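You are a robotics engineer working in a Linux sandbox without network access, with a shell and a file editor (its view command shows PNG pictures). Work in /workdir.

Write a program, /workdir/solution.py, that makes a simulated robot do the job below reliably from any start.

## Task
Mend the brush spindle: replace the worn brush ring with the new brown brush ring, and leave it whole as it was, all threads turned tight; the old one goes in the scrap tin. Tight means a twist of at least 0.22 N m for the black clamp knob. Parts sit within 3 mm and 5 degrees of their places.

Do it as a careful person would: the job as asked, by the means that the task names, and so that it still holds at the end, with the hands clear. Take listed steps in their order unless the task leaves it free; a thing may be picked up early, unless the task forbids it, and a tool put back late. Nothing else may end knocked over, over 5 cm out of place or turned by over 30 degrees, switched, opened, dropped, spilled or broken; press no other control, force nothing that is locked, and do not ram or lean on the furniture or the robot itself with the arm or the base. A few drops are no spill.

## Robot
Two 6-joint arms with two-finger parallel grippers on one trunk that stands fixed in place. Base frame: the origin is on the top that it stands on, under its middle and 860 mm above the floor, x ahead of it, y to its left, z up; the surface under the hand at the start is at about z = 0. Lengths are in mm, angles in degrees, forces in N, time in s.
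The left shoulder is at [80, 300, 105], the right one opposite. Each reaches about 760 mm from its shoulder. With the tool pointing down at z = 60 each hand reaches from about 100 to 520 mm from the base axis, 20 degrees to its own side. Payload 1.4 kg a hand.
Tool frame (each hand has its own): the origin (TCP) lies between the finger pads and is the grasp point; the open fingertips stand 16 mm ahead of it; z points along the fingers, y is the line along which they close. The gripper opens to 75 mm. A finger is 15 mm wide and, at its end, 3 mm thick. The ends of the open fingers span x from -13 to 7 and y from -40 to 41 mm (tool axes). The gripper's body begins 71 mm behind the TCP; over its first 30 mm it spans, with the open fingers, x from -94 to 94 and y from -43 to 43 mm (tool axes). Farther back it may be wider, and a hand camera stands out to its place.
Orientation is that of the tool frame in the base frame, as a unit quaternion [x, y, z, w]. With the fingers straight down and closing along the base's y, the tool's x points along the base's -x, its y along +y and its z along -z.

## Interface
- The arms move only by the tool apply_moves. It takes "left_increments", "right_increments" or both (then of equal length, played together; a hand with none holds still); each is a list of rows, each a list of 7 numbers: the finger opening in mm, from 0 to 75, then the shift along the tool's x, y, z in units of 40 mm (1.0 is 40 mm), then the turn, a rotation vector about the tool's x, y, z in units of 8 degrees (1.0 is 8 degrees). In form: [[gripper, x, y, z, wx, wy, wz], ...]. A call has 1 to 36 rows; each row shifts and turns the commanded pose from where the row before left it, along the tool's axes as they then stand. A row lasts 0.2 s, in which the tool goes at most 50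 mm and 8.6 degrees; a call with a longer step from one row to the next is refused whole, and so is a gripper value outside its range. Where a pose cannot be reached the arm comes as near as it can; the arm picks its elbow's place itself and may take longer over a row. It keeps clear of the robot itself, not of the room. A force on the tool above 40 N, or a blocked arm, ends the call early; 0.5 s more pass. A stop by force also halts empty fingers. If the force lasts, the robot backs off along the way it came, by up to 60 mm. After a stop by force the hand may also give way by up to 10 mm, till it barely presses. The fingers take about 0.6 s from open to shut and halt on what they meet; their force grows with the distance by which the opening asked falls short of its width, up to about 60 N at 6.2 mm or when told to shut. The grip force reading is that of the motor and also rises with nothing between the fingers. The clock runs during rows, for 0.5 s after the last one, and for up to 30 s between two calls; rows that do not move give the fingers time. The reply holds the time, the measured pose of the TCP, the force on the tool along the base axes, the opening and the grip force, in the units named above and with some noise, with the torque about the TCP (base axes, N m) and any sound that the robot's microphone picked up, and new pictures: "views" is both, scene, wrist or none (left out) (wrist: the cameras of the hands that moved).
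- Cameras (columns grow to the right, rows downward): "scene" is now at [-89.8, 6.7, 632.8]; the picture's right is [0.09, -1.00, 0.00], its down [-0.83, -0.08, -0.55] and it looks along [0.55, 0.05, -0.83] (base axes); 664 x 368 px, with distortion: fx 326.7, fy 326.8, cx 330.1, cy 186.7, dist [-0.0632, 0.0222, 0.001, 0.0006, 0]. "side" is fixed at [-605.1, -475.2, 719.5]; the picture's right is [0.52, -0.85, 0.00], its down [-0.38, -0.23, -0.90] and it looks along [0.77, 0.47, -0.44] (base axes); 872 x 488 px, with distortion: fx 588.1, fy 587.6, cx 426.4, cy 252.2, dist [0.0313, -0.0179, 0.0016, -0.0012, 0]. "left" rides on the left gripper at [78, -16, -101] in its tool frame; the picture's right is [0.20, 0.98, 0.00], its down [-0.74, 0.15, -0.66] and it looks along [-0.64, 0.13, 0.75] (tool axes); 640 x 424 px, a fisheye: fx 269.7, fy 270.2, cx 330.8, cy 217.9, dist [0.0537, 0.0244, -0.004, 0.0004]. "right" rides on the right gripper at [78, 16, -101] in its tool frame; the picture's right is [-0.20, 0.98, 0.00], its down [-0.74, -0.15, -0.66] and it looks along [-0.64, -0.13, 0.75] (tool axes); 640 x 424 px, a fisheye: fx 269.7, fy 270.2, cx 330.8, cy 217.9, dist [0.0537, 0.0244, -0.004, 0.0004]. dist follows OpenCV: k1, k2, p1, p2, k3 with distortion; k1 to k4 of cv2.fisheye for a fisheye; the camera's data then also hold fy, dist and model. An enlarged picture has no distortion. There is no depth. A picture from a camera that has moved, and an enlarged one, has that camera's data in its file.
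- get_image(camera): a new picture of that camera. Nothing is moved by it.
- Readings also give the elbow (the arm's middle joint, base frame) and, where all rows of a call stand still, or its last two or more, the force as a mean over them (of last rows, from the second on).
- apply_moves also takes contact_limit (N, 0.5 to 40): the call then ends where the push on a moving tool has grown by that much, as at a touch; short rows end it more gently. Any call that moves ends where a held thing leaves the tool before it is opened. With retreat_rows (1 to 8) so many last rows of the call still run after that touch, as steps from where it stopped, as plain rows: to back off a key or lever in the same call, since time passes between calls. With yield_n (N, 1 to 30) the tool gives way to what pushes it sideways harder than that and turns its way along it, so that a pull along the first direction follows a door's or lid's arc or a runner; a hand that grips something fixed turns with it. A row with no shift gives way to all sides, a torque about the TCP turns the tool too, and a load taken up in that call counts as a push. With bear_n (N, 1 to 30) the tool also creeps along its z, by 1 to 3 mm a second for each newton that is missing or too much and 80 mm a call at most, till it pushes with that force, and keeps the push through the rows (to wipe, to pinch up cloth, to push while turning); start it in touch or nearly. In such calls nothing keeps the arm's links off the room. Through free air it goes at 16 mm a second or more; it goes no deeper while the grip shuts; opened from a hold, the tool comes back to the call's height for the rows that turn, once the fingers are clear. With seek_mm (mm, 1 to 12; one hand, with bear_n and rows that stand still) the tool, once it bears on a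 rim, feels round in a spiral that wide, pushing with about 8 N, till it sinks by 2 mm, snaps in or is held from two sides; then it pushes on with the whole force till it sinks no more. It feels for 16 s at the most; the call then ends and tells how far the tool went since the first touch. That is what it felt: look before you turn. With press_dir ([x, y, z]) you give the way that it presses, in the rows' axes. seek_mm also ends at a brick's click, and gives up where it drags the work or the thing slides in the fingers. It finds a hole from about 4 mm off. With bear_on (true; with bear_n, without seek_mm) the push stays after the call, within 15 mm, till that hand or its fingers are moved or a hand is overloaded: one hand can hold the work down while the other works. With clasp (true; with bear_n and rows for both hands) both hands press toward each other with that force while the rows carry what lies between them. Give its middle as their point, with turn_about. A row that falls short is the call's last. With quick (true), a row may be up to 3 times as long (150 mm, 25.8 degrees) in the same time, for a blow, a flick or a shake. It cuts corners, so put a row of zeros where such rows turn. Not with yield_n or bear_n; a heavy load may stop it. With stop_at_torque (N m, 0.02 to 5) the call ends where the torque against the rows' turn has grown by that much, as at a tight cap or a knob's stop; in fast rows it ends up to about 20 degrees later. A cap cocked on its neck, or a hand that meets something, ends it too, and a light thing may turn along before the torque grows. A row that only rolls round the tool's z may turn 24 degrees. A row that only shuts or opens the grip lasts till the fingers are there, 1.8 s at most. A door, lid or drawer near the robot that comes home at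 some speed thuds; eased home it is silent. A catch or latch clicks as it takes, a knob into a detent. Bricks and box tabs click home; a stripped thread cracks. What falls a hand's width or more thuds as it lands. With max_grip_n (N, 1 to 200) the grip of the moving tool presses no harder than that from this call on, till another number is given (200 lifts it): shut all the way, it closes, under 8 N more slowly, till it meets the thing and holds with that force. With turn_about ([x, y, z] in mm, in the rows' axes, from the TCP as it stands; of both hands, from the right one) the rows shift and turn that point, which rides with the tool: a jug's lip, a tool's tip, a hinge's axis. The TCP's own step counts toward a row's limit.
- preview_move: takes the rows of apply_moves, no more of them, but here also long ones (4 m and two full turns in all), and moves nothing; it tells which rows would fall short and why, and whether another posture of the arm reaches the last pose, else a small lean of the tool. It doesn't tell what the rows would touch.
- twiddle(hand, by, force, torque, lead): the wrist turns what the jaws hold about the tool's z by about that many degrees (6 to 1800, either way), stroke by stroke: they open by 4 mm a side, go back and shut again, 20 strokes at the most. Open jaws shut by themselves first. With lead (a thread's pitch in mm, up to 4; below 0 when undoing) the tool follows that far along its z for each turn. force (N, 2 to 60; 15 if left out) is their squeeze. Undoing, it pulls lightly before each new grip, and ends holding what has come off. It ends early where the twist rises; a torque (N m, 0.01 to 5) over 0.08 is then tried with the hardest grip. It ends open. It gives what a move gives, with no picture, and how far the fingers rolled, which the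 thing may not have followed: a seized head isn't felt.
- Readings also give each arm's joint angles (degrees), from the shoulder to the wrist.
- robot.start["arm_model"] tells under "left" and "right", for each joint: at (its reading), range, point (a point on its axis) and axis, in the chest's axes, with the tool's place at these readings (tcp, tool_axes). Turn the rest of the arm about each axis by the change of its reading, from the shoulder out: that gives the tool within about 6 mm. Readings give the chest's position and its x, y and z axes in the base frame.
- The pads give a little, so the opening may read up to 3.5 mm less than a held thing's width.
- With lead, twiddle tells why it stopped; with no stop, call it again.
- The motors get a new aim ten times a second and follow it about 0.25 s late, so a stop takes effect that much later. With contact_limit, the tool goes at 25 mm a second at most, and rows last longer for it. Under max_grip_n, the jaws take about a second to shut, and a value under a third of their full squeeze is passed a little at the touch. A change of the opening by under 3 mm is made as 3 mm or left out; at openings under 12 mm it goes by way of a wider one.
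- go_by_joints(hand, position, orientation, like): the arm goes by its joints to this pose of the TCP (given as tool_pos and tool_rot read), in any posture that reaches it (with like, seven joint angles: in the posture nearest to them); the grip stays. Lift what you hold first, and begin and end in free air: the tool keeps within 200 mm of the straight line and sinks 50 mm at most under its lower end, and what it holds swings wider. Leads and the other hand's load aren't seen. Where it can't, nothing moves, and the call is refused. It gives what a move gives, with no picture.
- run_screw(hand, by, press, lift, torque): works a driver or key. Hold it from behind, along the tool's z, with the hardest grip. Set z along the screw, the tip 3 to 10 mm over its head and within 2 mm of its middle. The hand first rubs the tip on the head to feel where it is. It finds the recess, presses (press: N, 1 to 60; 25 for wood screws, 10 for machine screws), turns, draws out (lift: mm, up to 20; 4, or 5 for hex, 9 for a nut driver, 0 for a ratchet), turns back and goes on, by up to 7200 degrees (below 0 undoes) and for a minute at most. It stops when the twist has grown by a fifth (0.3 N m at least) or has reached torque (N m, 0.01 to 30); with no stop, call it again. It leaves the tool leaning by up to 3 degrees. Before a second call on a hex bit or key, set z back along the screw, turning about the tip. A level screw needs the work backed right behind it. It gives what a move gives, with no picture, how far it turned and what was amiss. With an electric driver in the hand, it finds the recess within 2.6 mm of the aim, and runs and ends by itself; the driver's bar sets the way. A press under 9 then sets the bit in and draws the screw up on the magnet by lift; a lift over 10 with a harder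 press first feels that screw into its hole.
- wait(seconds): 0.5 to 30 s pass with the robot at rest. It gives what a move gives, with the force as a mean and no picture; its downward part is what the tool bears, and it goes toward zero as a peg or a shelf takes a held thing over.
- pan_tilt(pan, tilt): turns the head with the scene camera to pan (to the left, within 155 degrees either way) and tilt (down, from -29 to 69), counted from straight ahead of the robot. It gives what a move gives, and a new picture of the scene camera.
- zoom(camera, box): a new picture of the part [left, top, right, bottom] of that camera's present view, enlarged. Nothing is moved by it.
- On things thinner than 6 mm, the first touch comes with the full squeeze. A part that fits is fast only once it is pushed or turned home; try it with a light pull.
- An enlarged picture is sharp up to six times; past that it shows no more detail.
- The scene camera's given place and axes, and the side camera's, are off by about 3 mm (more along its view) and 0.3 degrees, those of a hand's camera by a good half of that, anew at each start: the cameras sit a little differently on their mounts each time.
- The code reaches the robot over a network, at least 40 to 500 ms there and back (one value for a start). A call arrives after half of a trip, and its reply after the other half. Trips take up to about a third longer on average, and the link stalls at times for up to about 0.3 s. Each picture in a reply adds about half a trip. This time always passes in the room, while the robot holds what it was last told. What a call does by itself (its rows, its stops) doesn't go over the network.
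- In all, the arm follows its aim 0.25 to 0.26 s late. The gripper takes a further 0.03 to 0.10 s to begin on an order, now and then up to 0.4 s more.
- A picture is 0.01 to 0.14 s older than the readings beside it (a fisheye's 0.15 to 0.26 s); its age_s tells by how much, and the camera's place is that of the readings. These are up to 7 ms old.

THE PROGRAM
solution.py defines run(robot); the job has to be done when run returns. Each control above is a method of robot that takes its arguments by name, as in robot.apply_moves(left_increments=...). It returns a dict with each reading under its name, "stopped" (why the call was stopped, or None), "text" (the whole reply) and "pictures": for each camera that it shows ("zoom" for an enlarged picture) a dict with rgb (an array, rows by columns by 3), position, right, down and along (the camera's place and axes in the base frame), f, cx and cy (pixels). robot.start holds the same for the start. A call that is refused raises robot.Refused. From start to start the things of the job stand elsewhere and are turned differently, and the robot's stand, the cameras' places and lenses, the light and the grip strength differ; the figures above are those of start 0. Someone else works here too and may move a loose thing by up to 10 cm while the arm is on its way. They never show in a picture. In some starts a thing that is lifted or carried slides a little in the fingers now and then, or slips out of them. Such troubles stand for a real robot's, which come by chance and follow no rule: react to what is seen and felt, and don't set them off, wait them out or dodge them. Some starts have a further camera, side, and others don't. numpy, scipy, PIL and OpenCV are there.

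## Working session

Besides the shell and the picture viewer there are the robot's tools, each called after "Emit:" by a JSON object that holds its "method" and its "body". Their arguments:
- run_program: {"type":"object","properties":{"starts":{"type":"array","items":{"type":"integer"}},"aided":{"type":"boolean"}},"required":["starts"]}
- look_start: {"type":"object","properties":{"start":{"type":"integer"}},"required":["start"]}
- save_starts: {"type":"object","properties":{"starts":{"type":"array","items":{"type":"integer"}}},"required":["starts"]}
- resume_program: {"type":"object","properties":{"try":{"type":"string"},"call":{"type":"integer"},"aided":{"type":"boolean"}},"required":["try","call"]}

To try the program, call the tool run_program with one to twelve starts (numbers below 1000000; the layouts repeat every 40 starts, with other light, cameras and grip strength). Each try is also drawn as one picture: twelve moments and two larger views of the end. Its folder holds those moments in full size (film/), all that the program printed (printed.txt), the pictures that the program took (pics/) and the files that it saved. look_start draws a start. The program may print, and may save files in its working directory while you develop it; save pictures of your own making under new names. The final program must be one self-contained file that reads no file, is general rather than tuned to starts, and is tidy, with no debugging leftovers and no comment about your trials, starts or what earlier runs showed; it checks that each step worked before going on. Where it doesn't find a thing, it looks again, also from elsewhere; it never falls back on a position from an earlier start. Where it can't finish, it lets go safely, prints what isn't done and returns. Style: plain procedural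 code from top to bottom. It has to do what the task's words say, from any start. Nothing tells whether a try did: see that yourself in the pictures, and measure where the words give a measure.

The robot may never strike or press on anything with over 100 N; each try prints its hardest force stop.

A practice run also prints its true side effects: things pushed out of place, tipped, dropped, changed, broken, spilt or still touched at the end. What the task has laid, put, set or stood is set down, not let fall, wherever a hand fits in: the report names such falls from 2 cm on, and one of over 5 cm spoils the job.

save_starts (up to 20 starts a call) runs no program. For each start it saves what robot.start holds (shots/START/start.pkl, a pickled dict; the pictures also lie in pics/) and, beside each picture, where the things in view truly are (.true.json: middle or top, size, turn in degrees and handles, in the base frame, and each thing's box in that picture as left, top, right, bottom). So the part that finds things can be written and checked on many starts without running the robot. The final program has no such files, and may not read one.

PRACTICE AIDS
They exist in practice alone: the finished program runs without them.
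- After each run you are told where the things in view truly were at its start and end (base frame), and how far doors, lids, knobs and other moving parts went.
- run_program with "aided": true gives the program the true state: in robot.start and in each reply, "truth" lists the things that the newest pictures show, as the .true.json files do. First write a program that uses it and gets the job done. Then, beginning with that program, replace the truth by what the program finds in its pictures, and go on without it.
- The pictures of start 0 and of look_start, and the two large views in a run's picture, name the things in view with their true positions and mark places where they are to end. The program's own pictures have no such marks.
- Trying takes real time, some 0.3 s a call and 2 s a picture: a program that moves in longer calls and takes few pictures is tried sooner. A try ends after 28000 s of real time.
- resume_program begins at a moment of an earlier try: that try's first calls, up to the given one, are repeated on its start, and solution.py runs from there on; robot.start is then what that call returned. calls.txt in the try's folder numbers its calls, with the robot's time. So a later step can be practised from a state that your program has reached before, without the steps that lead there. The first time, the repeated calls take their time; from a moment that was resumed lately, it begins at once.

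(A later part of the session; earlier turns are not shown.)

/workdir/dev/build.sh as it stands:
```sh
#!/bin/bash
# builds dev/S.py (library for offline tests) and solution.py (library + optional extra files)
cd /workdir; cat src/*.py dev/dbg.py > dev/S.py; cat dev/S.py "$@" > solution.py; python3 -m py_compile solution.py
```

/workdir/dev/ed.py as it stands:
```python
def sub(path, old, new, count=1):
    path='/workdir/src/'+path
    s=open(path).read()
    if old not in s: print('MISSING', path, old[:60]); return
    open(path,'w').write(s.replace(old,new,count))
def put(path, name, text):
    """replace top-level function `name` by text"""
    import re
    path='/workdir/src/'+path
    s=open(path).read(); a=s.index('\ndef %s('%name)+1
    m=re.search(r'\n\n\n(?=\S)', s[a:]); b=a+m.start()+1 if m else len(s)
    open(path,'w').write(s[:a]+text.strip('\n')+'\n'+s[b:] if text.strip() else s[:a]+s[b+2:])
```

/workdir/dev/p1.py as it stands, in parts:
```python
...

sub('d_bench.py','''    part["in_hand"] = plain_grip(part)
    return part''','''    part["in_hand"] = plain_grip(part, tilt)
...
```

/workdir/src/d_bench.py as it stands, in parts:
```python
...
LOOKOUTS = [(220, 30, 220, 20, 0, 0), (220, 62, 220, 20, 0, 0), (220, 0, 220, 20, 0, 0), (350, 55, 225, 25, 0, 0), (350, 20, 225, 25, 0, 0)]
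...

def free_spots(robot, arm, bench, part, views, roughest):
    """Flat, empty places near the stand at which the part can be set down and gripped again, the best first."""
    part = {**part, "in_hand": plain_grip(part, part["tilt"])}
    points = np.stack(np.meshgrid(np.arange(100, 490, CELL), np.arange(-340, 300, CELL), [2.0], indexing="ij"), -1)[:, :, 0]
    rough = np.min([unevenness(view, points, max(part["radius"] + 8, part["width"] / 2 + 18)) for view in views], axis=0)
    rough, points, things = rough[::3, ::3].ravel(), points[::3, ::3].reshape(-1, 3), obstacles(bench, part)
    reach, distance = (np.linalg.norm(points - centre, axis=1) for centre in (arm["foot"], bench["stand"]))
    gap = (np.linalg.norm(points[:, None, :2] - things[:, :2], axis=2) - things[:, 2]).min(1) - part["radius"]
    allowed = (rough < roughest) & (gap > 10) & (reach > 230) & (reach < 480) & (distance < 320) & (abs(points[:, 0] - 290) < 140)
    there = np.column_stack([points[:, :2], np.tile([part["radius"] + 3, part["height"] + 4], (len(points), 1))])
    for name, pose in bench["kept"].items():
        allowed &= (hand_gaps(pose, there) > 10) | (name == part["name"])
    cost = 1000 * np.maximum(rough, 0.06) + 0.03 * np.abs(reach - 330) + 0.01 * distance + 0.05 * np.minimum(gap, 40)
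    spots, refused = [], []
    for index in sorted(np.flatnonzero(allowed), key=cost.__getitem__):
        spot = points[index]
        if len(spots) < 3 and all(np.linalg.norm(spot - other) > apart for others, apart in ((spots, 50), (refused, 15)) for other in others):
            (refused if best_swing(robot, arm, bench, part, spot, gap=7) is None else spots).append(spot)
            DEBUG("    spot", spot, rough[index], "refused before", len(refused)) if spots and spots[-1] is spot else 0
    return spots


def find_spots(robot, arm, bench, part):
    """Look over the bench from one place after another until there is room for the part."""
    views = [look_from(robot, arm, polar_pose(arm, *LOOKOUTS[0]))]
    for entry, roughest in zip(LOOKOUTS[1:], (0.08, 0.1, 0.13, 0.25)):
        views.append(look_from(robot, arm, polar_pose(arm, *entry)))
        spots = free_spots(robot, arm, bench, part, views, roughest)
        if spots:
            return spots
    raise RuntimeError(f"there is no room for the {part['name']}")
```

View /workdir/view/a.png

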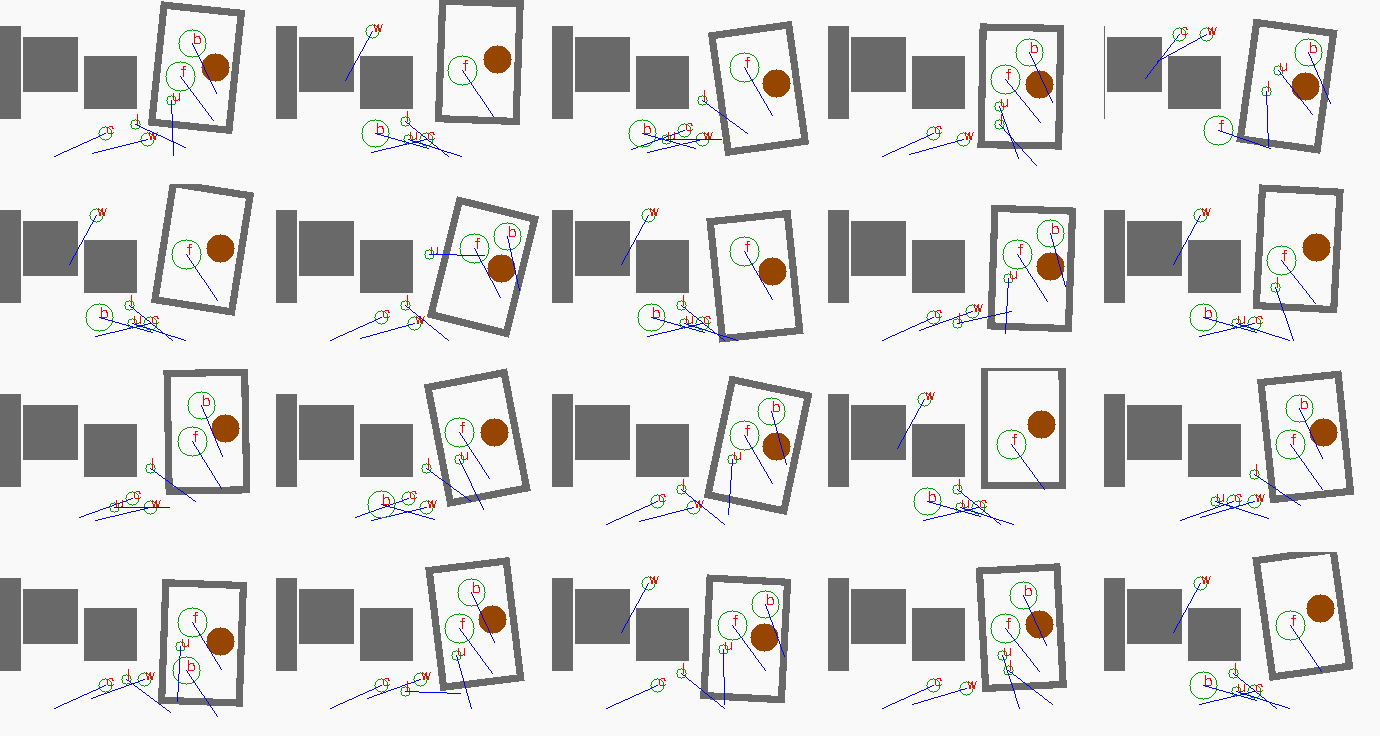

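```bash
cd /workdir; cat > dev/p2.py <<'EOF'
from ed import sub
sub('d_bench.py','''    cost = 1000 * np.maximum(rough, 0.06) + 0.03 * np.abs(reach - 330) + 0.01 * distance + 0.05 * np.minimum(gap, 40)
''','''    across = np.abs(points[:, 1] - arm["foot"][1])
    cost = 1000 * np.maximum(rough, 0.06) + 0.03 * (np.abs(reach - 320) + np.maximum(across, 190)) + 0.05 * np.minimum(gap, 40)
''')
EOF
(cd dev; python3 p2.py); dev/build.sh dev/harness.py; python3 dev/t_plan.py | tail -1
```

```text
333333 333333 333333 233323 333323 333333 233333 333323 333333 333323 333333 333323 333333 333323 333323 333333 333323 233323 233323 333333 333333 333333 333333 333333 233333 333333 333323 333333 333323 333323 333323 333313 333333 333333 333323
```

View /workdir/view/a.png

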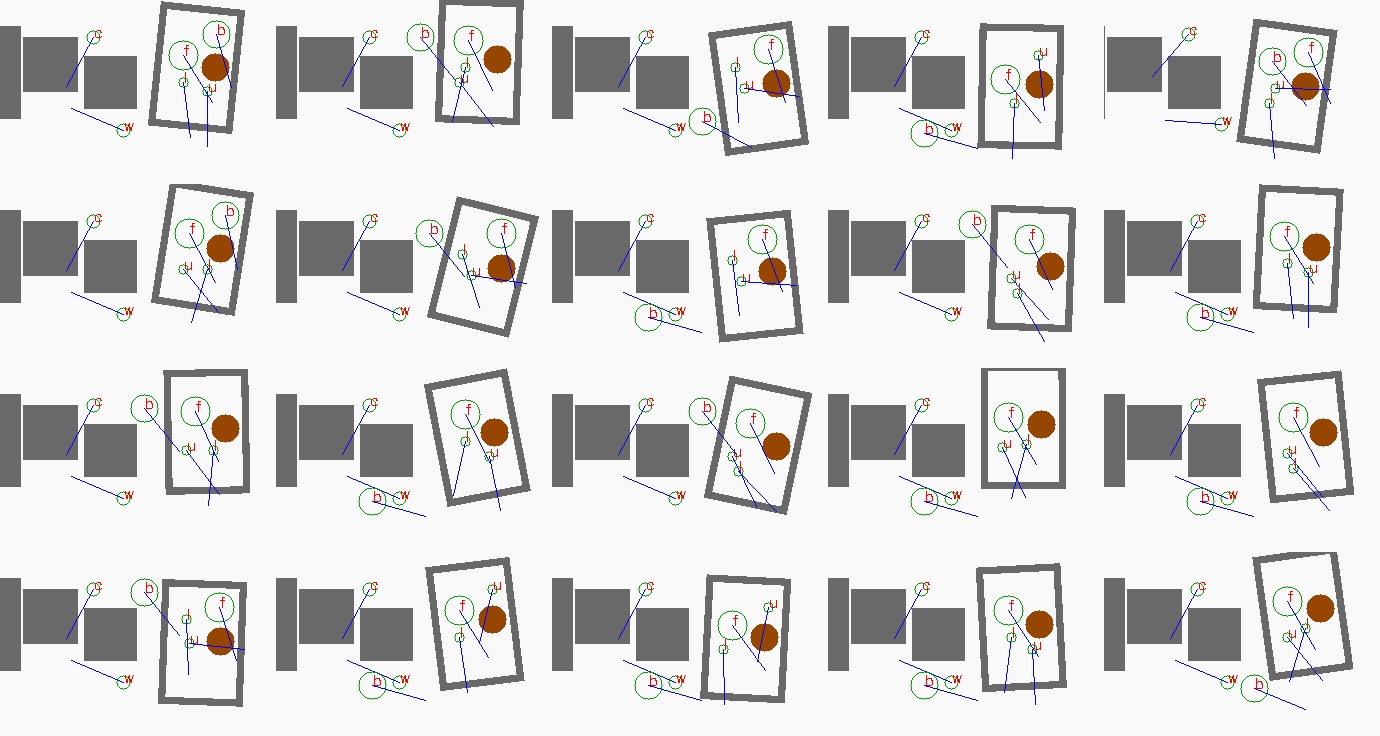

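```bash
cd /workdir; cat > dev/p2.py <<'EOF'
from ed import sub
sub('d_bench.py','''    across = np.abs(points[:, 1] - arm["foot"][1])
    cost = 1000 * np.maximum(rough, 0.06) + 0.03 * (np.abs(reach - 320) + np.maximum(across, 190)) + 0.05 * np.minimum(gap, 40)
''','''    from_tin = np.abs(points[:, 1] - bench["tin"][1])
    cost = 1000 * np.maximum(rough, 0.06) + 0.03 * (np.abs(reach - 310) - 0.7 * np.minimum(from_tin, 340)) + 0.03 * np.minimum(gap, 40)
''')
EOF
(cd dev; python3 p2.py); dev/build.sh dev/harness.py; python3 dev/t_plan.py | tail -1
```

```text
333333 333333 332333 333323 233313 333333 333333 333323 333331 333323 333333 333323 333333 333323 333323 333333 333323 333322 333322 333323 333333 333333 333323 333333 333333 333323 333323 333333 333323 332303 333323 333311 333323 333333 333323
```

View /workdir/view/a.png

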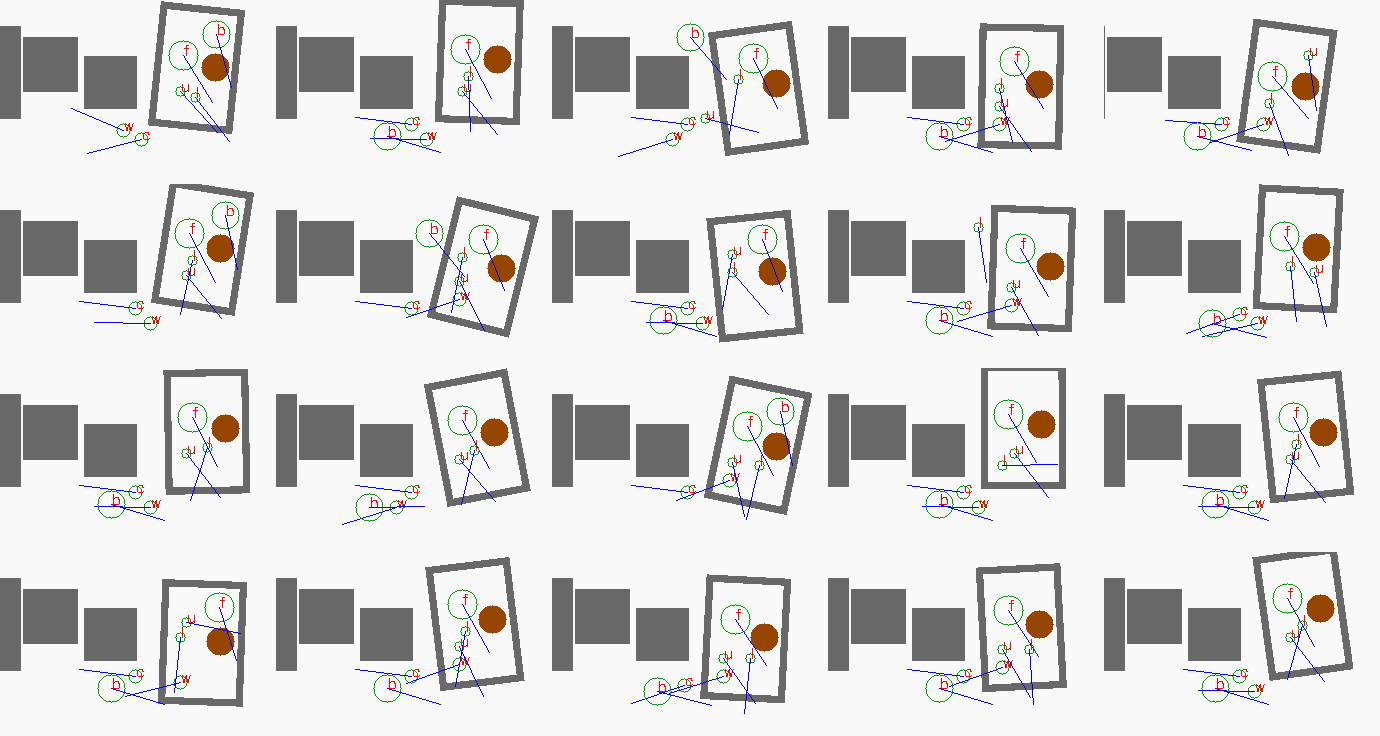

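```bash
cd /workdir; cat > dev/p2.py <<'EOF'
from ed import sub
sub('d_bench.py','''    from_tin = np.abs(points[:, 1] - bench["tin"][1])
    cost = 1000 * np.maximum(rough, 0.06) + 0.03 * (np.abs(reach - 310) - 0.7 * np.minimum(from_tin, 340)) + 0.03 * np.minimum(gap, 40)
''','''    across = np.abs(points[:, 1] - arm["foot"][1])
    cost = 1000 * np.maximum(rough, 0.06) + 0.03 * (np.abs(reach - 320) + np.maximum(across, 190)) + 0.05 * np.minimum(gap, 40)
''')
sub('d_bench.py','def free_spots(robot, arm, bench, part, views, roughest):','def free_spots(robot, arm, bench, part, views, need):')
sub('d_bench.py','''    """Flat, empty places near the stand at which the part can be set down and gripped again, the best first."""''',
'''    """Flat, empty places near the stand at which the part can be set down and gripped again, the best first.

    The greater the need, from 0 to 1, the more it will put up with.
    """''')
sub('d_bench.py','''    allowed = (rough < roughest) & (gap > 10) & (reach > 230) & (reach < 480) & (distance < 320) & (abs(points[:, 0] - 290) < 140)
''','''    allowed = (rough < 0.08 + 0.12 * need) & (gap > 10 - 5 * need) & (distance < 320)
    allowed &= (np.abs(reach - 355) < 125 + 50 * need) & (np.abs(points[:, 0] - 290) < 140 + 25 * need)
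''')
sub('d_bench.py','''    for entry, roughest in zip(LOOKOUTS[1:], (0.08, 0.1, 0.13, 0.25)):''','''    for entry, need in zip(LOOKOUTS[1:], (0, 0.2, 0.5, 1)):''')
sub('d_bench.py','views, roughest)\n        if spots','views, need)\n        if spots')
EOF
(cd dev; python3 p2.py); sed -i 's/,0.08)/,0)/g' dev/t_plan.py dev/t_spots.py; dev/build.sh dev/harness.py; python3 dev/t_plan.py | tail -1; python3 dev/t_spots.py 013_start{3,5,6,7,8,9}
```

```text
333333 333333 333333 233323 333323 333333 233333 333323 333333 333323 333333 333323 333333 333323 333323 333333 333323 233323 233323 333333 333333 333333 333333 333333 233333 333333 333323 333333 333323 333323 333323 333313 333333 333333 333323
013_start3 0.01 0.01 0.02 || 0.06 0.05 0.07 | 0.03 0.05 0.05 | 0.04 | 0.03 0.05 0.02 | 0.06 | 0.02 0.01 0.02 | 26 1s
013_start5 0.05 0.01 0.02 || 0.04 0.05 0.07 | 0.05 0.04 0.03 | 0.04 0.02 0.03 | 0.01 0.01 0.02 | 0.04 | 0.05 0.02 | 27 2s
013_start6 0.02 0.01 0.02 || 0.05 0.04 | 0.03 0.04 0.06 | 0.05 0.03 | 0.01 0.05 0.02 | 0.03 0.02 | 0.01 0.03 0.04 | 27 1s
013_start7 0.03 0.02 0.06 || 0.05 0.05 | 0.04 0.05 0.06 | 0.05 0.05 0.06 | 0.06 0.05 0.04 | 0.04 | 0.03 0.05 0.02 | 27 1s
013_start8 0.05 0.01 0.06 || 0.05 0.05 | 0.03 0.05 0.02 | 0.05 0.04 | 0.02 0.01 0.01 | 0.04 | 0.01 0.05 0.04 | 26 1s
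013_start9 0.02 0.01 0.02 || 0.05 | 0.03 0.03 | 0.03 | 0.05 0.02 0.01 | 0.07 | 0.02 0.02 0.01 | 23 1s
```

Emit:
{"method": "run_program", "body": {"starts": [5,6,8,12,13,14,15,16], "aided": true}}

```text
start 5: the program ran to its end; ended at 1204 s after 884 calls; force stops 0; side effects: none; picture: runs/015_start5/film.png
truly, at the start (base frame, mm): polisher spindle stand middle [295.0, 125.0, 80.0], turned -90.0 degrees; brown brush ring middle [284.0, -153.0, 20.0], turned -98.0 degrees; red spacer middle [295.0, 125.0, 61.0], turned -90.0 degrees; black brush ring middle [295.0, 125.0, 82.0], turned -90.0 degrees; red spacer middle [295.0, 125.0, 104.0], turned -90.0 degrees; felt buffing ring middle [295.0, 125.0, 125.0], turned -90.0 degrees; steel clamp washer middle [295.0, 125.0, 145.0], turned -90.0 degrees; black clamp knob middle [295.0, 125.0, 160.0], turned -90.0 degrees; worn brush ring middle [295.0, 125.0, 40.0], turned -90.0 degrees; scrap top [340.0, 275.0, 4.0], turned -90.0 degrees; scrap tin middle [340.0, 275.0, 14.0], turned -90.0 degrees; kitchen scale middle [320.0, 440.0, 9.0], turned -90.0 degrees; brush tray middle [286.0, -106.0, 7.0], turned -98.0 degrees; peg jaw middle [562.0, -204.0, 9.0], turned to -0.0 degrees (shut 0.0, open 17.0); kitchen scale tare button middle [234.0, 385.0, 19.0], slid to -0.0 (shut 0.0, open 2.0); sprung peg middle [571.0, -201.0, 9.0], turned 93.0 degrees
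truly, at the end (base frame, mm): polisher spindle stand middle [294.0, 125.0, 80.0], turned -90.0 degrees; brown brush ring middle [295.0, 126.0, 40.0], turned -72.0 degrees; red spacer middle [295.0, 126.0, 61.0], turned -66.0 degrees; black brush ring middle [295.0, 126.0, 82.0], turned -88.0 degrees; red spacer middle [295.0, 126.0, 104.0], turned -92.0 degrees; felt buffing ring middle [295.0, 125.0, 125.0], turned -81.0 degrees; steel clamp washer middle [295.0, 126.0, 145.0], turned -91.0 degrees; black clamp knob middle [294.0, 125.0, 160.0], turned -37.0 degrees; worn brush ring middle [343.0, 274.0, 20.0], turned -58.0 degrees; scrap top [340.0, 275.0, 4.0], turned -90.0 degrees; scrap tin middle [340.0, 275.0, 14.0], turned -90.0 degrees; kitchen scale middle [320.0, 440.0, 9.0], turned -90.0 degrees; steam press heat dial middle [232.0, -505.0, 36.0], turned to 0.0 degrees (shut 0.0, open 270.0); brush tray middle [286.0, -106.0, 7.0], turned -98.0 degrees; lid middle [620.0, 230.0, 201.0], turned -90.0 degrees; lid middle [630.0, 340.0, 191.0], turned -100.0 degrees
truly, parts that move: peg jaw turns from 0 (shut) to 17 (open) degrees: -0 at the start, -0 to -0 on the way, -0 at the end; kitchen scale tare button slides from 0 (shut) to 2 (open) mm: -0 at the start, -0 to -0 on the way, -0 at the end; peg jaw turns from 0 (shut) to 17 (open) degrees: -0 at the start, -0 to -0 on the way, -0 at the end; peg jaw turns from 0 (shut) to 17 (open) degrees: -0 at the start, -0 to -0 on the way, -0 at the end; peg jaw turns from 0 (shut) to 17 (open) degrees: -0 at the start, -0 to -0 on the way, -0 at the end; peg jaw turns from 0 (shut) to 17 (open) degrees: -0 at the start, -0 to -0 on the way, -0 at the end; peg jaw turns from 0 (shut) to 17 (open) degrees: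 -0 at the start, -0 to -0 on the way, -0 at the end; steam press heat dial turns from 0 (shut) to 270 (open) degrees: 0 at the start, 0 to 0 on the way, 0 at the end

start 6: the program ran to its end; ended at 1185 s after 855 calls; force stops 0; side effects: none; picture: runs/015_start6/film.png
truly, at the start (base frame, mm): polisher spindle stand middle [295.0, 75.0, 80.0], turned -90.0 degrees; brown brush ring middle [339.0, -202.0, 20.0], turned -99.0 degrees; black brush ring middle [295.0, 75.0, 82.0], turned -90.0 degrees; felt buffing ring middle [295.0, 75.0, 125.0], turned -90.0 degrees; steel clamp washer middle [295.0, 75.0, 145.0], turned -90.0 degrees; black clamp knob middle [295.0, 75.0, 160.0], turned -90.0 degrees; worn brush ring middle [295.0, 75.0, 40.0], turned -90.0 degrees; scrap top [340.0, 225.0, 4.0], turned -90.0 degrees; scrap tin middle [340.0, 225.0, 14.0], turned -90.0 degrees; kitchen scale middle [320.0, 390.0, 9.0], turned -90.0 degrees; nail brush middle [520.0, 410.0, 18.0], turned 100.0 degrees; kitchen scale tare button middle [234.0, 335.0, 19.0], slid to -0.0 (shut 0.0, open 2.0); brush tray middle [342.0, -155.0, 7.0], turned -99.0 degrees; peg jaw middle [562.0, -254.0, 9.0], turned to -0.0 degrees (shut 0.0, open 17.0); sprung peg middle [571.0, -251.0, 9.0], turned 93.0 degrees; peg jaw middle [584.0, -253.0, 9.0], turned to -0.0 degrees (shut 0.0, open 17.0)
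truly, at the end (base frame, mm): polisher spindle stand middle [295.0, 76.0, 80.0], turned -91.0 degrees; brown brush ring middle [295.0, 76.0, 40.0], turned -60.0 degrees; black brush ring middle [295.0, 76.0, 82.0], turned -89.0 degrees; felt buffing ring middle [295.0, 76.0, 125.0], turned -86.0 degrees; steel clamp washer middle [294.0, 76.0, 145.0], turned -88.0 degrees; black clamp knob middle [295.0, 76.0, 160.0], turned -50.0 degrees; worn brush ring middle [347.0, 223.0, 20.0], turned -56.0 degrees; scrap top [340.0, 225.0, 4.0], turned -90.0 degrees; kitchen scale tare button middle [234.0, 335.0, 19.0], slid to -0.0 (shut 0.0, open 2.0); kitchen scale middle [320.0, 390.0, 9.0], turned -90.0 degrees; scrap tin middle [340.0, 225.0, 14.0], turned -90.0 degrees; brush tray middle [342.0, -155.0, 7.0], turned -99.0 degrees; nail brush middle [520.0, 410.0, 18.0], turned 100.0 degrees; lid middle [630.0, 290.0, 191.0], turned -100.0 degrees; steam press heat dial middle [232.0, -555.0, 36.0], turned to 0.0 degrees (shut 0.0, open 270.0); coin middle [250.0, 550.0, 1.0], turned 90.0 degrees
truly, parts that move: kitchen scale tare button slides from 0 (shut) to 2 (open) mm: -0 at the start, -0 to -0 on the way, -0 at the end; peg jaw turns from 0 (shut) to 17 (open) degrees: -0 at the start, -0 to -0 on the way, -0 at the end; peg jaw turns from 0 (shut) to 17 (open) degrees: -0 at the start, -0 to -0 on the way, -0 at the end; peg jaw turns from 0 (shut) to 17 (open) degrees: -0 at the start, -0 to -0 on the way, -0 at the end; peg jaw turns from 0 (shut) to 17 (open) degrees: -0 at the start, -0 to -0 on the way, -0 at the end; peg jaw turns from 0 (shut) to 17 (open) degrees: -0 at the start, -0 to -0 on the way, -0 at the end; steam press heat dial turns from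 0 (shut) to 270 (open) degrees: 0 at the start, 0 to 0 on the way, 0 at the end; peg jaw turns from 0 (shut) to 17 (open) degrees: -0 at the start, -0 to -0 on the way, -0 at the end

start 8: the program ran to its end; ended at 1341 s after 866 calls; force stops 0; side effects: none; picture: runs/015_start8/film.png
truly, at the start (base frame, mm): polisher spindle stand middle [295.0, 75.0, 80.0], turned -90.0 degrees; brown brush ring middle [281.0, -202.0, 20.0], turned -84.0 degrees; black brush ring middle [295.0, 75.0, 82.0], turned -90.0 degrees; felt buffing ring middle [295.0, 75.0, 125.0], turned -90.0 degrees; steel clamp washer middle [295.0, 75.0, 145.0], turned -90.0 degrees; black clamp knob middle [295.0, 75.0, 160.0], turned -90.0 degrees; worn brush ring middle [295.0, 75.0, 40.0], turned -90.0 degrees; scrap top [340.0, 225.0, 4.0], turned -90.0 degrees; scrap tin middle [340.0, 225.0, 14.0], turned -90.0 degrees; kitchen scale middle [320.0, 390.0, 9.0], turned -90.0 degrees; nail brush middle [520.0, 410.0, 18.0], turned 100.0 degrees; kitchen scale tare button middle [234.0, 335.0, 19.0], slid to -0.0 (shut 0.0, open 2.0); peg jaw middle [562.0, -254.0, 9.0], turned to -0.0 degrees (shut 0.0, open 17.0); sprung peg middle [571.0, -251.0, 9.0], turned 93.0 degrees; peg jaw middle [584.0, -253.0, 9.0], turned to -0.0 degrees (shut 0.0, open 17.0); brush tray middle [271.0, -156.0, 7.0], turned -84.0 degrees
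truly, at the end (base frame, mm): polisher spindle stand middle [295.0, 76.0, 80.0], turned -91.0 degrees; brown brush ring middle [295.0, 76.0, 40.0], turned -51.0 degrees; black brush ring middle [295.0, 76.0, 82.0], turned -88.0 degrees; felt buffing ring middle [295.0, 76.0, 125.0], turned -89.0 degrees; steel clamp washer middle [295.0, 76.0, 145.0], turned -89.0 degrees; black clamp knob middle [295.0, 76.0, 160.0], turned -47.0 degrees; worn brush ring middle [347.0, 222.0, 20.0], turned -60.0 degrees; scrap top [340.0, 225.0, 4.0], turned -90.0 degrees; kitchen scale tare button middle [234.0, 335.0, 19.0], slid to -0.0 (shut 0.0, open 2.0); scrap tin middle [340.0, 225.0, 14.0], turned -90.0 degrees; kitchen scale middle [320.0, 390.0, 9.0], turned -90.0 degrees; brush tray middle [271.0, -156.0, 7.0], turned -84.0 degrees; nail brush middle [520.0, 410.0, 18.0], turned 100.0 degrees; steam press heat dial middle [232.0, -555.0, 36.0], turned to 0.0 degrees (shut 0.0, open 270.0); lid middle [630.0, 290.0, 191.0], turned -100.0 degrees; lid middle [620.0, 180.0, 201.0], turned -90.0 degrees
truly, parts that move: kitchen scale tare button slides from 0 (shut) to 2 (open) mm: -0 at the start, -0 to -0 on the way, -0 at the end; peg jaw turns from 0 (shut) to 17 (open) degrees: -0 at the start, -0 to -0 on the way, -0 at the end; peg jaw turns from 0 (shut) to 17 (open) degrees: -0 at the start, -0 to -0 on the way, -0 at the end; peg jaw turns from 0 (shut) to 17 (open) degrees: -0 at the start, -0 to -0 on the way, -0 at the end; peg jaw turns from 0 (shut) to 17 (open) degrees: -0 at the start, -0 to -0 on the way, -0 at the end; peg jaw turns from 0 (shut) to 17 (open) degrees: -0 at the start, -0 to -0 on the way, -0 at the end; peg jaw turns from 0 (shut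) to 17 (open) degrees: -0 at the start, -0 to -0 on the way, -0 at the end; steam press heat dial turns from 0 (shut) to 270 (open) degrees: 0 at the start, 0 to 0 on the way, 0 at the end

start 12: the program ran to its end; ended at 1487 s after 853 calls; force stops 0; side effects: none; picture: runs/015_start12/film.png
truly, at the start (base frame, mm): polisher spindle stand middle [295.0, 75.0, 80.0], turned -90.0 degrees; brown brush ring middle [348.0, -213.0, 20.0], turned -89.0 degrees; black brush ring middle [295.0, 75.0, 82.0], turned -90.0 degrees; felt buffing ring middle [295.0, 75.0, 125.0], turned -90.0 degrees; steel clamp washer middle [295.0, 75.0, 145.0], turned -90.0 degrees; black clamp knob middle [295.0, 75.0, 160.0], turned -90.0 degrees; worn brush ring middle [295.0, 75.0, 40.0], turned -90.0 degrees; scrap top [340.0, 225.0, 4.0], turned -90.0 degrees; scrap tin middle [340.0, 225.0, 14.0], turned -90.0 degrees; kitchen scale middle [320.0, 390.0, 9.0], turned -90.0 degrees; brush tray middle [342.0, -166.0, 7.0], turned -89.0 degrees; kitchen scale tare button middle [234.0, 335.0, 19.0], slid to -0.0 (shut 0.0, open 2.0); nail brush middle [520.0, 410.0, 18.0], turned 100.0 degrees; peg jaw middle [562.0, -254.0, 9.0], turned to -0.0 degrees (shut 0.0, open 17.0); sprung peg middle [571.0, -251.0, 9.0], turned 93.0 degrees; peg jaw middle [561.0, -171.0, 9.0], turned to -0.0 degrees (shut 0.0, open 17.0)
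truly, at the end (base frame, mm): polisher spindle stand middle [295.0, 75.0, 80.0], turned -90.0 degrees; brown brush ring middle [295.0, 75.0, 40.0], turned -48.0 degrees; black brush ring middle [295.0, 75.0, 82.0], turned -85.0 degrees; felt buffing ring middle [295.0, 75.0, 125.0], turned -85.0 degrees; steel clamp washer middle [295.0, 75.0, 145.0], turned -92.0 degrees; black clamp knob middle [295.0, 75.0, 160.0], turned -111.0 degrees; worn brush ring middle [343.0, 222.0, 20.0], turned -61.0 degrees; scrap top [340.0, 225.0, 4.0], turned -90.0 degrees; kitchen scale middle [320.0, 390.0, 9.0], turned -90.0 degrees; scrap tin middle [340.0, 225.0, 14.0], turned -90.0 degrees; brush tray middle [342.0, -166.0, 7.0], turned -89.0 degrees; steam press heat dial middle [232.0, -555.0, 36.0], turned to 0.0 degrees (shut 0.0, open 270.0); nail brush middle [520.0, 410.0, 18.0], turned 100.0 degrees; peg jaw middle [562.0, -254.0, 9.0], turned to -0.0 degrees (shut 0.0, open 17.0); peg jaw middle [584.0, -253.0, 9.0], turned to -0.0 degrees (shut 0.0, open 17.0); lid middle [630.0, 290.0, 191.0], turned -100.0 degrees
truly, parts that move: kitchen scale tare button slides from 0 (shut) to 2 (open) mm: -0 at the start, -0 to -0 on the way, -0 at the end; peg jaw turns from 0 (shut) to 17 (open) degrees: -0 at the start, -0 to -0 on the way, -0 at the end; peg jaw turns from 0 (shut) to 17 (open) degrees: -0 at the start, -0 to -0 on the way, -0 at the end; peg jaw turns from 0 (shut) to 17 (open) degrees: -0 at the start, -0 to -0 on the way, -0 at the end; peg jaw turns from 0 (shut) to 17 (open) degrees: -0 at the start, -0 to -0 on the way, -0 at the end; peg jaw turns from 0 (shut) to 17 (open) degrees: -0 at the start, -0 to -0 on the way, -0 at the end; peg jaw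 turns from 0 (shut) to 17 (open) degrees: -0 at the start, -0 to -0 on the way, -0 at the end; peg jaw turns from 0 (shut) to 17 (open) degrees: -0 at the start, -0 to -0 on the way, -0 at the end

start 13: the program ran to its end; ended at 1293 s after 844 calls; force stops 0; side effects: none; picture: runs/015_start13/film.png
truly, at the start (base frame, mm): polisher spindle stand middle [295.0, 75.0, 80.0], turned -90.0 degrees; brown brush ring middle [340.0, -197.0, 20.0], turned -79.0 degrees; red spacer middle [295.0, 75.0, 61.0], turned -90.0 degrees; black brush ring middle [295.0, 75.0, 82.0], turned -90.0 degrees; red spacer middle [295.0, 75.0, 104.0], turned -90.0 degrees; felt buffing ring middle [295.0, 75.0, 125.0], turned -90.0 degrees; steel clamp washer middle [295.0, 75.0, 145.0], turned -90.0 degrees; black clamp knob middle [295.0, 75.0, 160.0], turned -90.0 degrees; worn brush ring middle [295.0, 75.0, 40.0], turned -90.0 degrees; scrap top [340.0, 225.0, 4.0], turned -90.0 degrees; scrap tin middle [340.0, 225.0, 14.0], turned -90.0 degrees; kitchen scale middle [320.0, 390.0, 9.0], turned -90.0 degrees; nail brush middle [520.0, 410.0, 18.0], turned 100.0 degrees; kitchen scale tare button middle [234.0, 335.0, 19.0], slid to -0.0 (shut 0.0, open 2.0); brush tray middle [327.0, -152.0, 7.0], turned -79.0 degrees; peg jaw middle [562.0, -254.0, 9.0], turned to -0.0 degrees (shut 0.0, open 17.0)
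truly, at the end (base frame, mm): polisher spindle stand middle [295.0, 75.0, 80.0], turned -91.0 degrees; brown brush ring middle [295.0, 76.0, 40.0], turned -44.0 degrees; red spacer middle [295.0, 76.0, 61.0], turned -77.0 degrees; black brush ring middle [295.0, 75.0, 82.0], turned -96.0 degrees; red spacer middle [295.0, 75.0, 104.0], turned -130.0 degrees; felt buffing ring middle [296.0, 75.0, 125.0], turned -92.0 degrees; steel clamp washer middle [295.0, 75.0, 145.0], turned -94.0 degrees; black clamp knob middle [295.0, 75.0, 160.0], turned -43.0 degrees; worn brush ring middle [343.0, 224.0, 20.0], turned -61.0 degrees; scrap top [340.0, 225.0, 4.0], turned -90.0 degrees; scrap tin middle [340.0, 225.0, 14.0], turned -90.0 degrees; kitchen scale middle [320.0, 390.0, 9.0], turned -90.0 degrees; brush tray middle [327.0, -152.0, 7.0], turned -79.0 degrees; nail brush middle [520.0, 410.0, 18.0], turned 100.0 degrees; steam press heat dial middle [232.0, -555.0, 36.0], turned to 0.0 degrees (shut 0.0, open 270.0); lid middle [630.0, 290.0, 191.0], turned -100.0 degrees
truly, parts that move: kitchen scale tare button slides from 0 (shut) to 2 (open) mm: -0 at the start, -0 to -0 on the way, -0 at the end; peg jaw turns from 0 (shut) to 17 (open) degrees: -0 at the start, -0 to -0 on the way, -0 at the end; peg jaw turns from 0 (shut) to 17 (open) degrees: -0 at the start, -0 to -0 on the way, -0 at the end; peg jaw turns from 0 (shut) to 17 (open) degrees: -0 at the start, -0 to -0 on the way, -0 at the end; peg jaw turns from 0 (shut) to 17 (open) degrees: -0 at the start, -0 to -0 on the way, -0 at the end; peg jaw turns from 0 (shut) to 17 (open) degrees: -0 at the start, -0 to -0 on the way, -0 at the end; steam press heat dial turns from 0 (shut) to 270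 (open) degrees: 0 at the start, 0 to 0 on the way, 0 at the end; peg jaw turns from 0 (shut) to 17 (open) degrees: -0 at the start, -0 to -0 on the way, -0 at the end

start 14: the program ran to its end; ended at 1392 s after 860 calls; force stops 0; side effects: none; picture: runs/015_start14/film.png
truly, at the start (base frame, mm): polisher spindle stand middle [295.0, 75.0, 80.0], turned -90.0 degrees; brown brush ring middle [303.0, -211.0, 20.0], turned -102.0 degrees; black brush ring middle [295.0, 75.0, 82.0], turned -90.0 degrees; felt buffing ring middle [295.0, 75.0, 125.0], turned -90.0 degrees; steel clamp washer middle [295.0, 75.0, 145.0], turned -90.0 degrees; black clamp knob middle [295.0, 75.0, 160.0], turned -90.0 degrees; worn brush ring middle [295.0, 75.0, 40.0], turned -90.0 degrees; scrap top [340.0, 225.0, 4.0], turned -90.0 degrees; scrap tin middle [340.0, 225.0, 14.0], turned -90.0 degrees; kitchen scale middle [320.0, 390.0, 9.0], turned -90.0 degrees; nail brush middle [520.0, 410.0, 18.0], turned 100.0 degrees; kitchen scale tare button middle [234.0, 335.0, 19.0], slid to -0.0 (shut 0.0, open 2.0); brush tray middle [308.0, -164.0, 7.0], turned -102.0 degrees; peg jaw middle [562.0, -254.0, 9.0], turned to -0.0 degrees (shut 0.0, open 17.0); sprung peg middle [571.0, -251.0, 9.0], turned 93.0 degrees; peg jaw middle [561.0, -171.0, 9.0], turned to -0.0 degrees (shut 0.0, open 17.0)
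truly, at the end (base frame, mm): polisher spindle stand middle [294.0, 76.0, 80.0], turned -91.0 degrees; brown brush ring middle [295.0, 76.0, 40.0], turned -65.0 degrees; black brush ring middle [294.0, 75.0, 82.0], turned -87.0 degrees; felt buffing ring middle [294.0, 75.0, 125.0], turned -87.0 degrees; steel clamp washer middle [294.0, 76.0, 145.0], turned -84.0 degrees; black clamp knob middle [294.0, 76.0, 160.0], turned -45.0 degrees; worn brush ring middle [346.0, 224.0, 20.0], turned -54.0 degrees; scrap top [340.0, 225.0, 4.0], turned -90.0 degrees; kitchen scale tare button middle [234.0, 335.0, 19.0], slid to -0.0 (shut 0.0, open 2.0); kitchen scale middle [320.0, 390.0, 9.0], turned -90.0 degrees; scrap tin middle [340.0, 225.0, 14.0], turned -90.0 degrees; brush tray middle [308.0, -165.0, 7.0], turned -102.0 degrees; nail brush middle [520.0, 410.0, 18.0], turned 100.0 degrees; steam press heat dial middle [232.0, -555.0, 36.0], turned to 0.0 degrees (shut 0.0, open 270.0); lid middle [630.0, 290.0, 191.0], turned -100.0 degrees; coin middle [250.0, 550.0, 1.0], turned 90.0 degrees
truly, parts that move: kitchen scale tare button slides from 0 (shut) to 2 (open) mm: -0 at the start, -0 to -0 on the way, -0 at the end; peg jaw turns from 0 (shut) to 17 (open) degrees: -0 at the start, -0 to -0 on the way, -0 at the end; peg jaw turns from 0 (shut) to 17 (open) degrees: -0 at the start, -0 to -0 on the way, -0 at the end; peg jaw turns from 0 (shut) to 17 (open) degrees: -0 at the start, -0 to -0 on the way, -0 at the end; peg jaw turns from 0 (shut) to 17 (open) degrees: -0 at the start, -0 to -0 on the way, -0 at the end; peg jaw turns from 0 (shut) to 17 (open) degrees: -0 at the start, -0 to -0 on the way, -0 at the end; steam press heat dial turns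 from 0 (shut) to 270 (open) degrees: 0 at the start, 0 to 0 on the way, 0 at the end; peg jaw turns from 0 (shut) to 17 (open) degrees: -0 at the start, -0 to -0 on the way, -0 at the end

start 15: the program ran to its end; ended at 1200 s after 846 calls; force stops 0; side effects: none; picture: runs/015_start15/film.png
truly, at the start (base frame, mm): polisher spindle stand middle [295.0, 75.0, 80.0], turned -90.0 degrees; brown brush ring middle [359.0, -184.0, 20.0], turned -90.0 degrees; black brush ring middle [295.0, 75.0, 82.0], turned -90.0 degrees; felt buffing ring middle [295.0, 75.0, 125.0], turned -90.0 degrees; steel clamp washer middle [295.0, 75.0, 145.0], turned -90.0 degrees; black clamp knob middle [295.0, 75.0, 160.0], turned -90.0 degrees; worn brush ring middle [295.0, 75.0, 40.0], turned -90.0 degrees; scrap top [340.0, 225.0, 4.0], turned -90.0 degrees; scrap tin middle [340.0, 225.0, 14.0], turned -90.0 degrees; kitchen scale middle [320.0, 390.0, 9.0], turned -90.0 degrees; kitchen scale tare button middle [234.0, 335.0, 19.0], slid to -0.0 (shut 0.0, open 2.0); nail brush middle [520.0, 410.0, 18.0], turned 100.0 degrees; brush tray middle [355.0, -137.0, 7.0], turned -90.0 degrees; peg jaw middle [562.0, -254.0, 9.0], turned to -0.0 degrees (shut 0.0, open 17.0); sprung peg middle [571.0, -251.0, 9.0], turned 93.0 degrees; peg jaw middle [584.0, -253.0, 9.0], turned to -0.0 degrees (shut 0.0, open 17.0)
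truly, at the end (base frame, mm): polisher spindle stand middle [295.0, 76.0, 80.0], turned -91.0 degrees; brown brush ring middle [295.0, 75.0, 40.0], turned -54.0 degrees; black brush ring middle [294.0, 76.0, 82.0], turned -90.0 degrees; felt buffing ring middle [294.0, 76.0, 125.0], turned -87.0 degrees; steel clamp washer middle [295.0, 75.0, 145.0], turned -87.0 degrees; black clamp knob middle [295.0, 76.0, 160.0], turned -45.0 degrees; worn brush ring middle [343.0, 226.0, 20.0], turned -53.0 degrees; scrap top [340.0, 225.0, 4.0], turned -90.0 degrees; kitchen scale middle [320.0, 390.0, 9.0], turned -90.0 degrees; scrap tin middle [340.0, 225.0, 14.0], turned -90.0 degrees; brush tray middle [355.0, -137.0, 7.0], turned -90.0 degrees; steam press heat dial middle [232.0, -555.0, 36.0], turned to 0.0 degrees (shut 0.0, open 270.0); nail brush middle [520.0, 410.0, 18.0], turned 100.0 degrees; coin middle [250.0, 550.0, 1.0], turned 90.0 degrees; lid middle [630.0, 290.0, 191.0], turned -100.0 degrees; peg jaw middle [562.0, -254.0, 9.0], turned to -0.0 degrees (shut 0.0, open 17.0)
truly, parts that move: kitchen scale tare button slides from 0 (shut) to 2 (open) mm: -0 at the start, -0 to -0 on the way, -0 at the end; peg jaw turns from 0 (shut) to 17 (open) degrees: -0 at the start, -0 to -0 on the way, -0 at the end; peg jaw turns from 0 (shut) to 17 (open) degrees: -0 at the start, -0 to -0 on the way, -0 at the end; peg jaw turns from 0 (shut) to 17 (open) degrees: -0 at the start, -0 to -0 on the way, -0 at the end; peg jaw turns from 0 (shut) to 17 (open) degrees: -0 at the start, -0 to -0 on the way, -0 at the end; peg jaw turns from 0 (shut) to 17 (open) degrees: -0 at the start, -0 to -0 on the way, -0 at the end; peg jaw turns from 0 (shut) to 17 (open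) degrees: -0 at the start, -0 to -0 on the way, -0 at the end; steam press heat dial turns from 0 (shut) to 270 (open) degrees: 0 at the start, 0 to 0 on the way, 0 at the end

start 16: the program ran to its end; ended at 1400 s after 845 calls; force stops 0; side effects: none; picture: runs/015_start16/film.png
truly, at the start (base frame, mm): polisher spindle stand middle [295.0, 75.0, 80.0], turned -90.0 degrees; brown brush ring middle [339.0, -199.0, 20.0], turned -84.0 degrees; black brush ring middle [295.0, 75.0, 82.0], turned -90.0 degrees; felt buffing ring middle [295.0, 75.0, 125.0], turned -90.0 degrees; steel clamp washer middle [295.0, 75.0, 145.0], turned -90.0 degrees; black clamp knob middle [295.0, 75.0, 160.0], turned -90.0 degrees; worn brush ring middle [295.0, 75.0, 40.0], turned -90.0 degrees; scrap top [340.0, 225.0, 4.0], turned -90.0 degrees; scrap tin middle [340.0, 225.0, 14.0], turned -90.0 degrees; kitchen scale middle [320.0, 390.0, 9.0], turned -90.0 degrees; nail brush middle [520.0, 410.0, 18.0], turned 100.0 degrees; kitchen scale tare button middle [234.0, 335.0, 19.0], slid to -0.0 (shut 0.0, open 2.0); brush tray middle [329.0, -153.0, 7.0], turned -84.0 degrees; peg jaw middle [562.0, -254.0, 9.0], turned to -0.0 degrees (shut 0.0, open 17.0); sprung peg middle [571.0, -251.0, 9.0], turned 93.0 degrees; peg jaw middle [584.0, -253.0, 9.0], turned to -0.0 degrees (shut 0.0, open 17.0)
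truly, at the end (base frame, mm): polisher spindle stand middle [295.0, 76.0, 80.0], turned -91.0 degrees; brown brush ring middle [295.0, 76.0, 40.0], turned -49.0 degrees; black brush ring middle [295.0, 76.0, 82.0], turned -89.0 degrees; felt buffing ring middle [295.0, 76.0, 125.0], turned -88.0 degrees; steel clamp washer middle [295.0, 76.0, 145.0], turned -90.0 degrees; black clamp knob middle [295.0, 76.0, 160.0], turned -44.0 degrees; worn brush ring middle [346.0, 224.0, 20.0], turned -53.0 degrees; scrap top [340.0, 225.0, 4.0], turned -90.0 degrees; kitchen scale tare button middle [234.0, 335.0, 19.0], slid to -0.0 (shut 0.0, open 2.0); kitchen scale middle [320.0, 390.0, 9.0], turned -90.0 degrees; scrap tin middle [340.0, 225.0, 14.0], turned -90.0 degrees; brush tray middle [329.0, -153.0, 7.0], turned -84.0 degrees; nail brush middle [520.0, 410.0, 18.0], turned 100.0 degrees; steam press heat dial middle [232.0, -555.0, 36.0], turned to 0.0 degrees (shut 0.0, open 270.0); lid middle [630.0, 290.0, 191.0], turned -100.0 degrees; coin middle [250.0, 550.0, 1.0], turned 90.0 degrees
truly, parts that move: kitchen scale tare button slides from 0 (shut) to 2 (open) mm: -0 at the start, -0 to -0 on the way, -0 at the end; peg jaw turns from 0 (shut) to 17 (open) degrees: -0 at the start, -0 to -0 on the way, -0 at the end; peg jaw turns from 0 (shut) to 17 (open) degrees: -0 at the start, -0 to -0 on the way, -0 at the end; peg jaw turns from 0 (shut) to 17 (open) degrees: -0 at the start, -0 to -0 on the way, -0 at the end; peg jaw turns from 0 (shut) to 17 (open) degrees: -0 at the start, -0 to -0 on the way, -0 at the end; peg jaw turns from 0 (shut) to 17 (open) degrees: -0 at the start, -0 to -0 on the way, -0 at the end; peg jaw turns from 0 (shut) to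 17 (open) degrees: -0 at the start, -0 to -0 on the way, -0 at the end; steam press heat dial turns from 0 (shut) to 270 (open) degrees: 0 at the start, 0 to 0 on the way, 0 at the end
```

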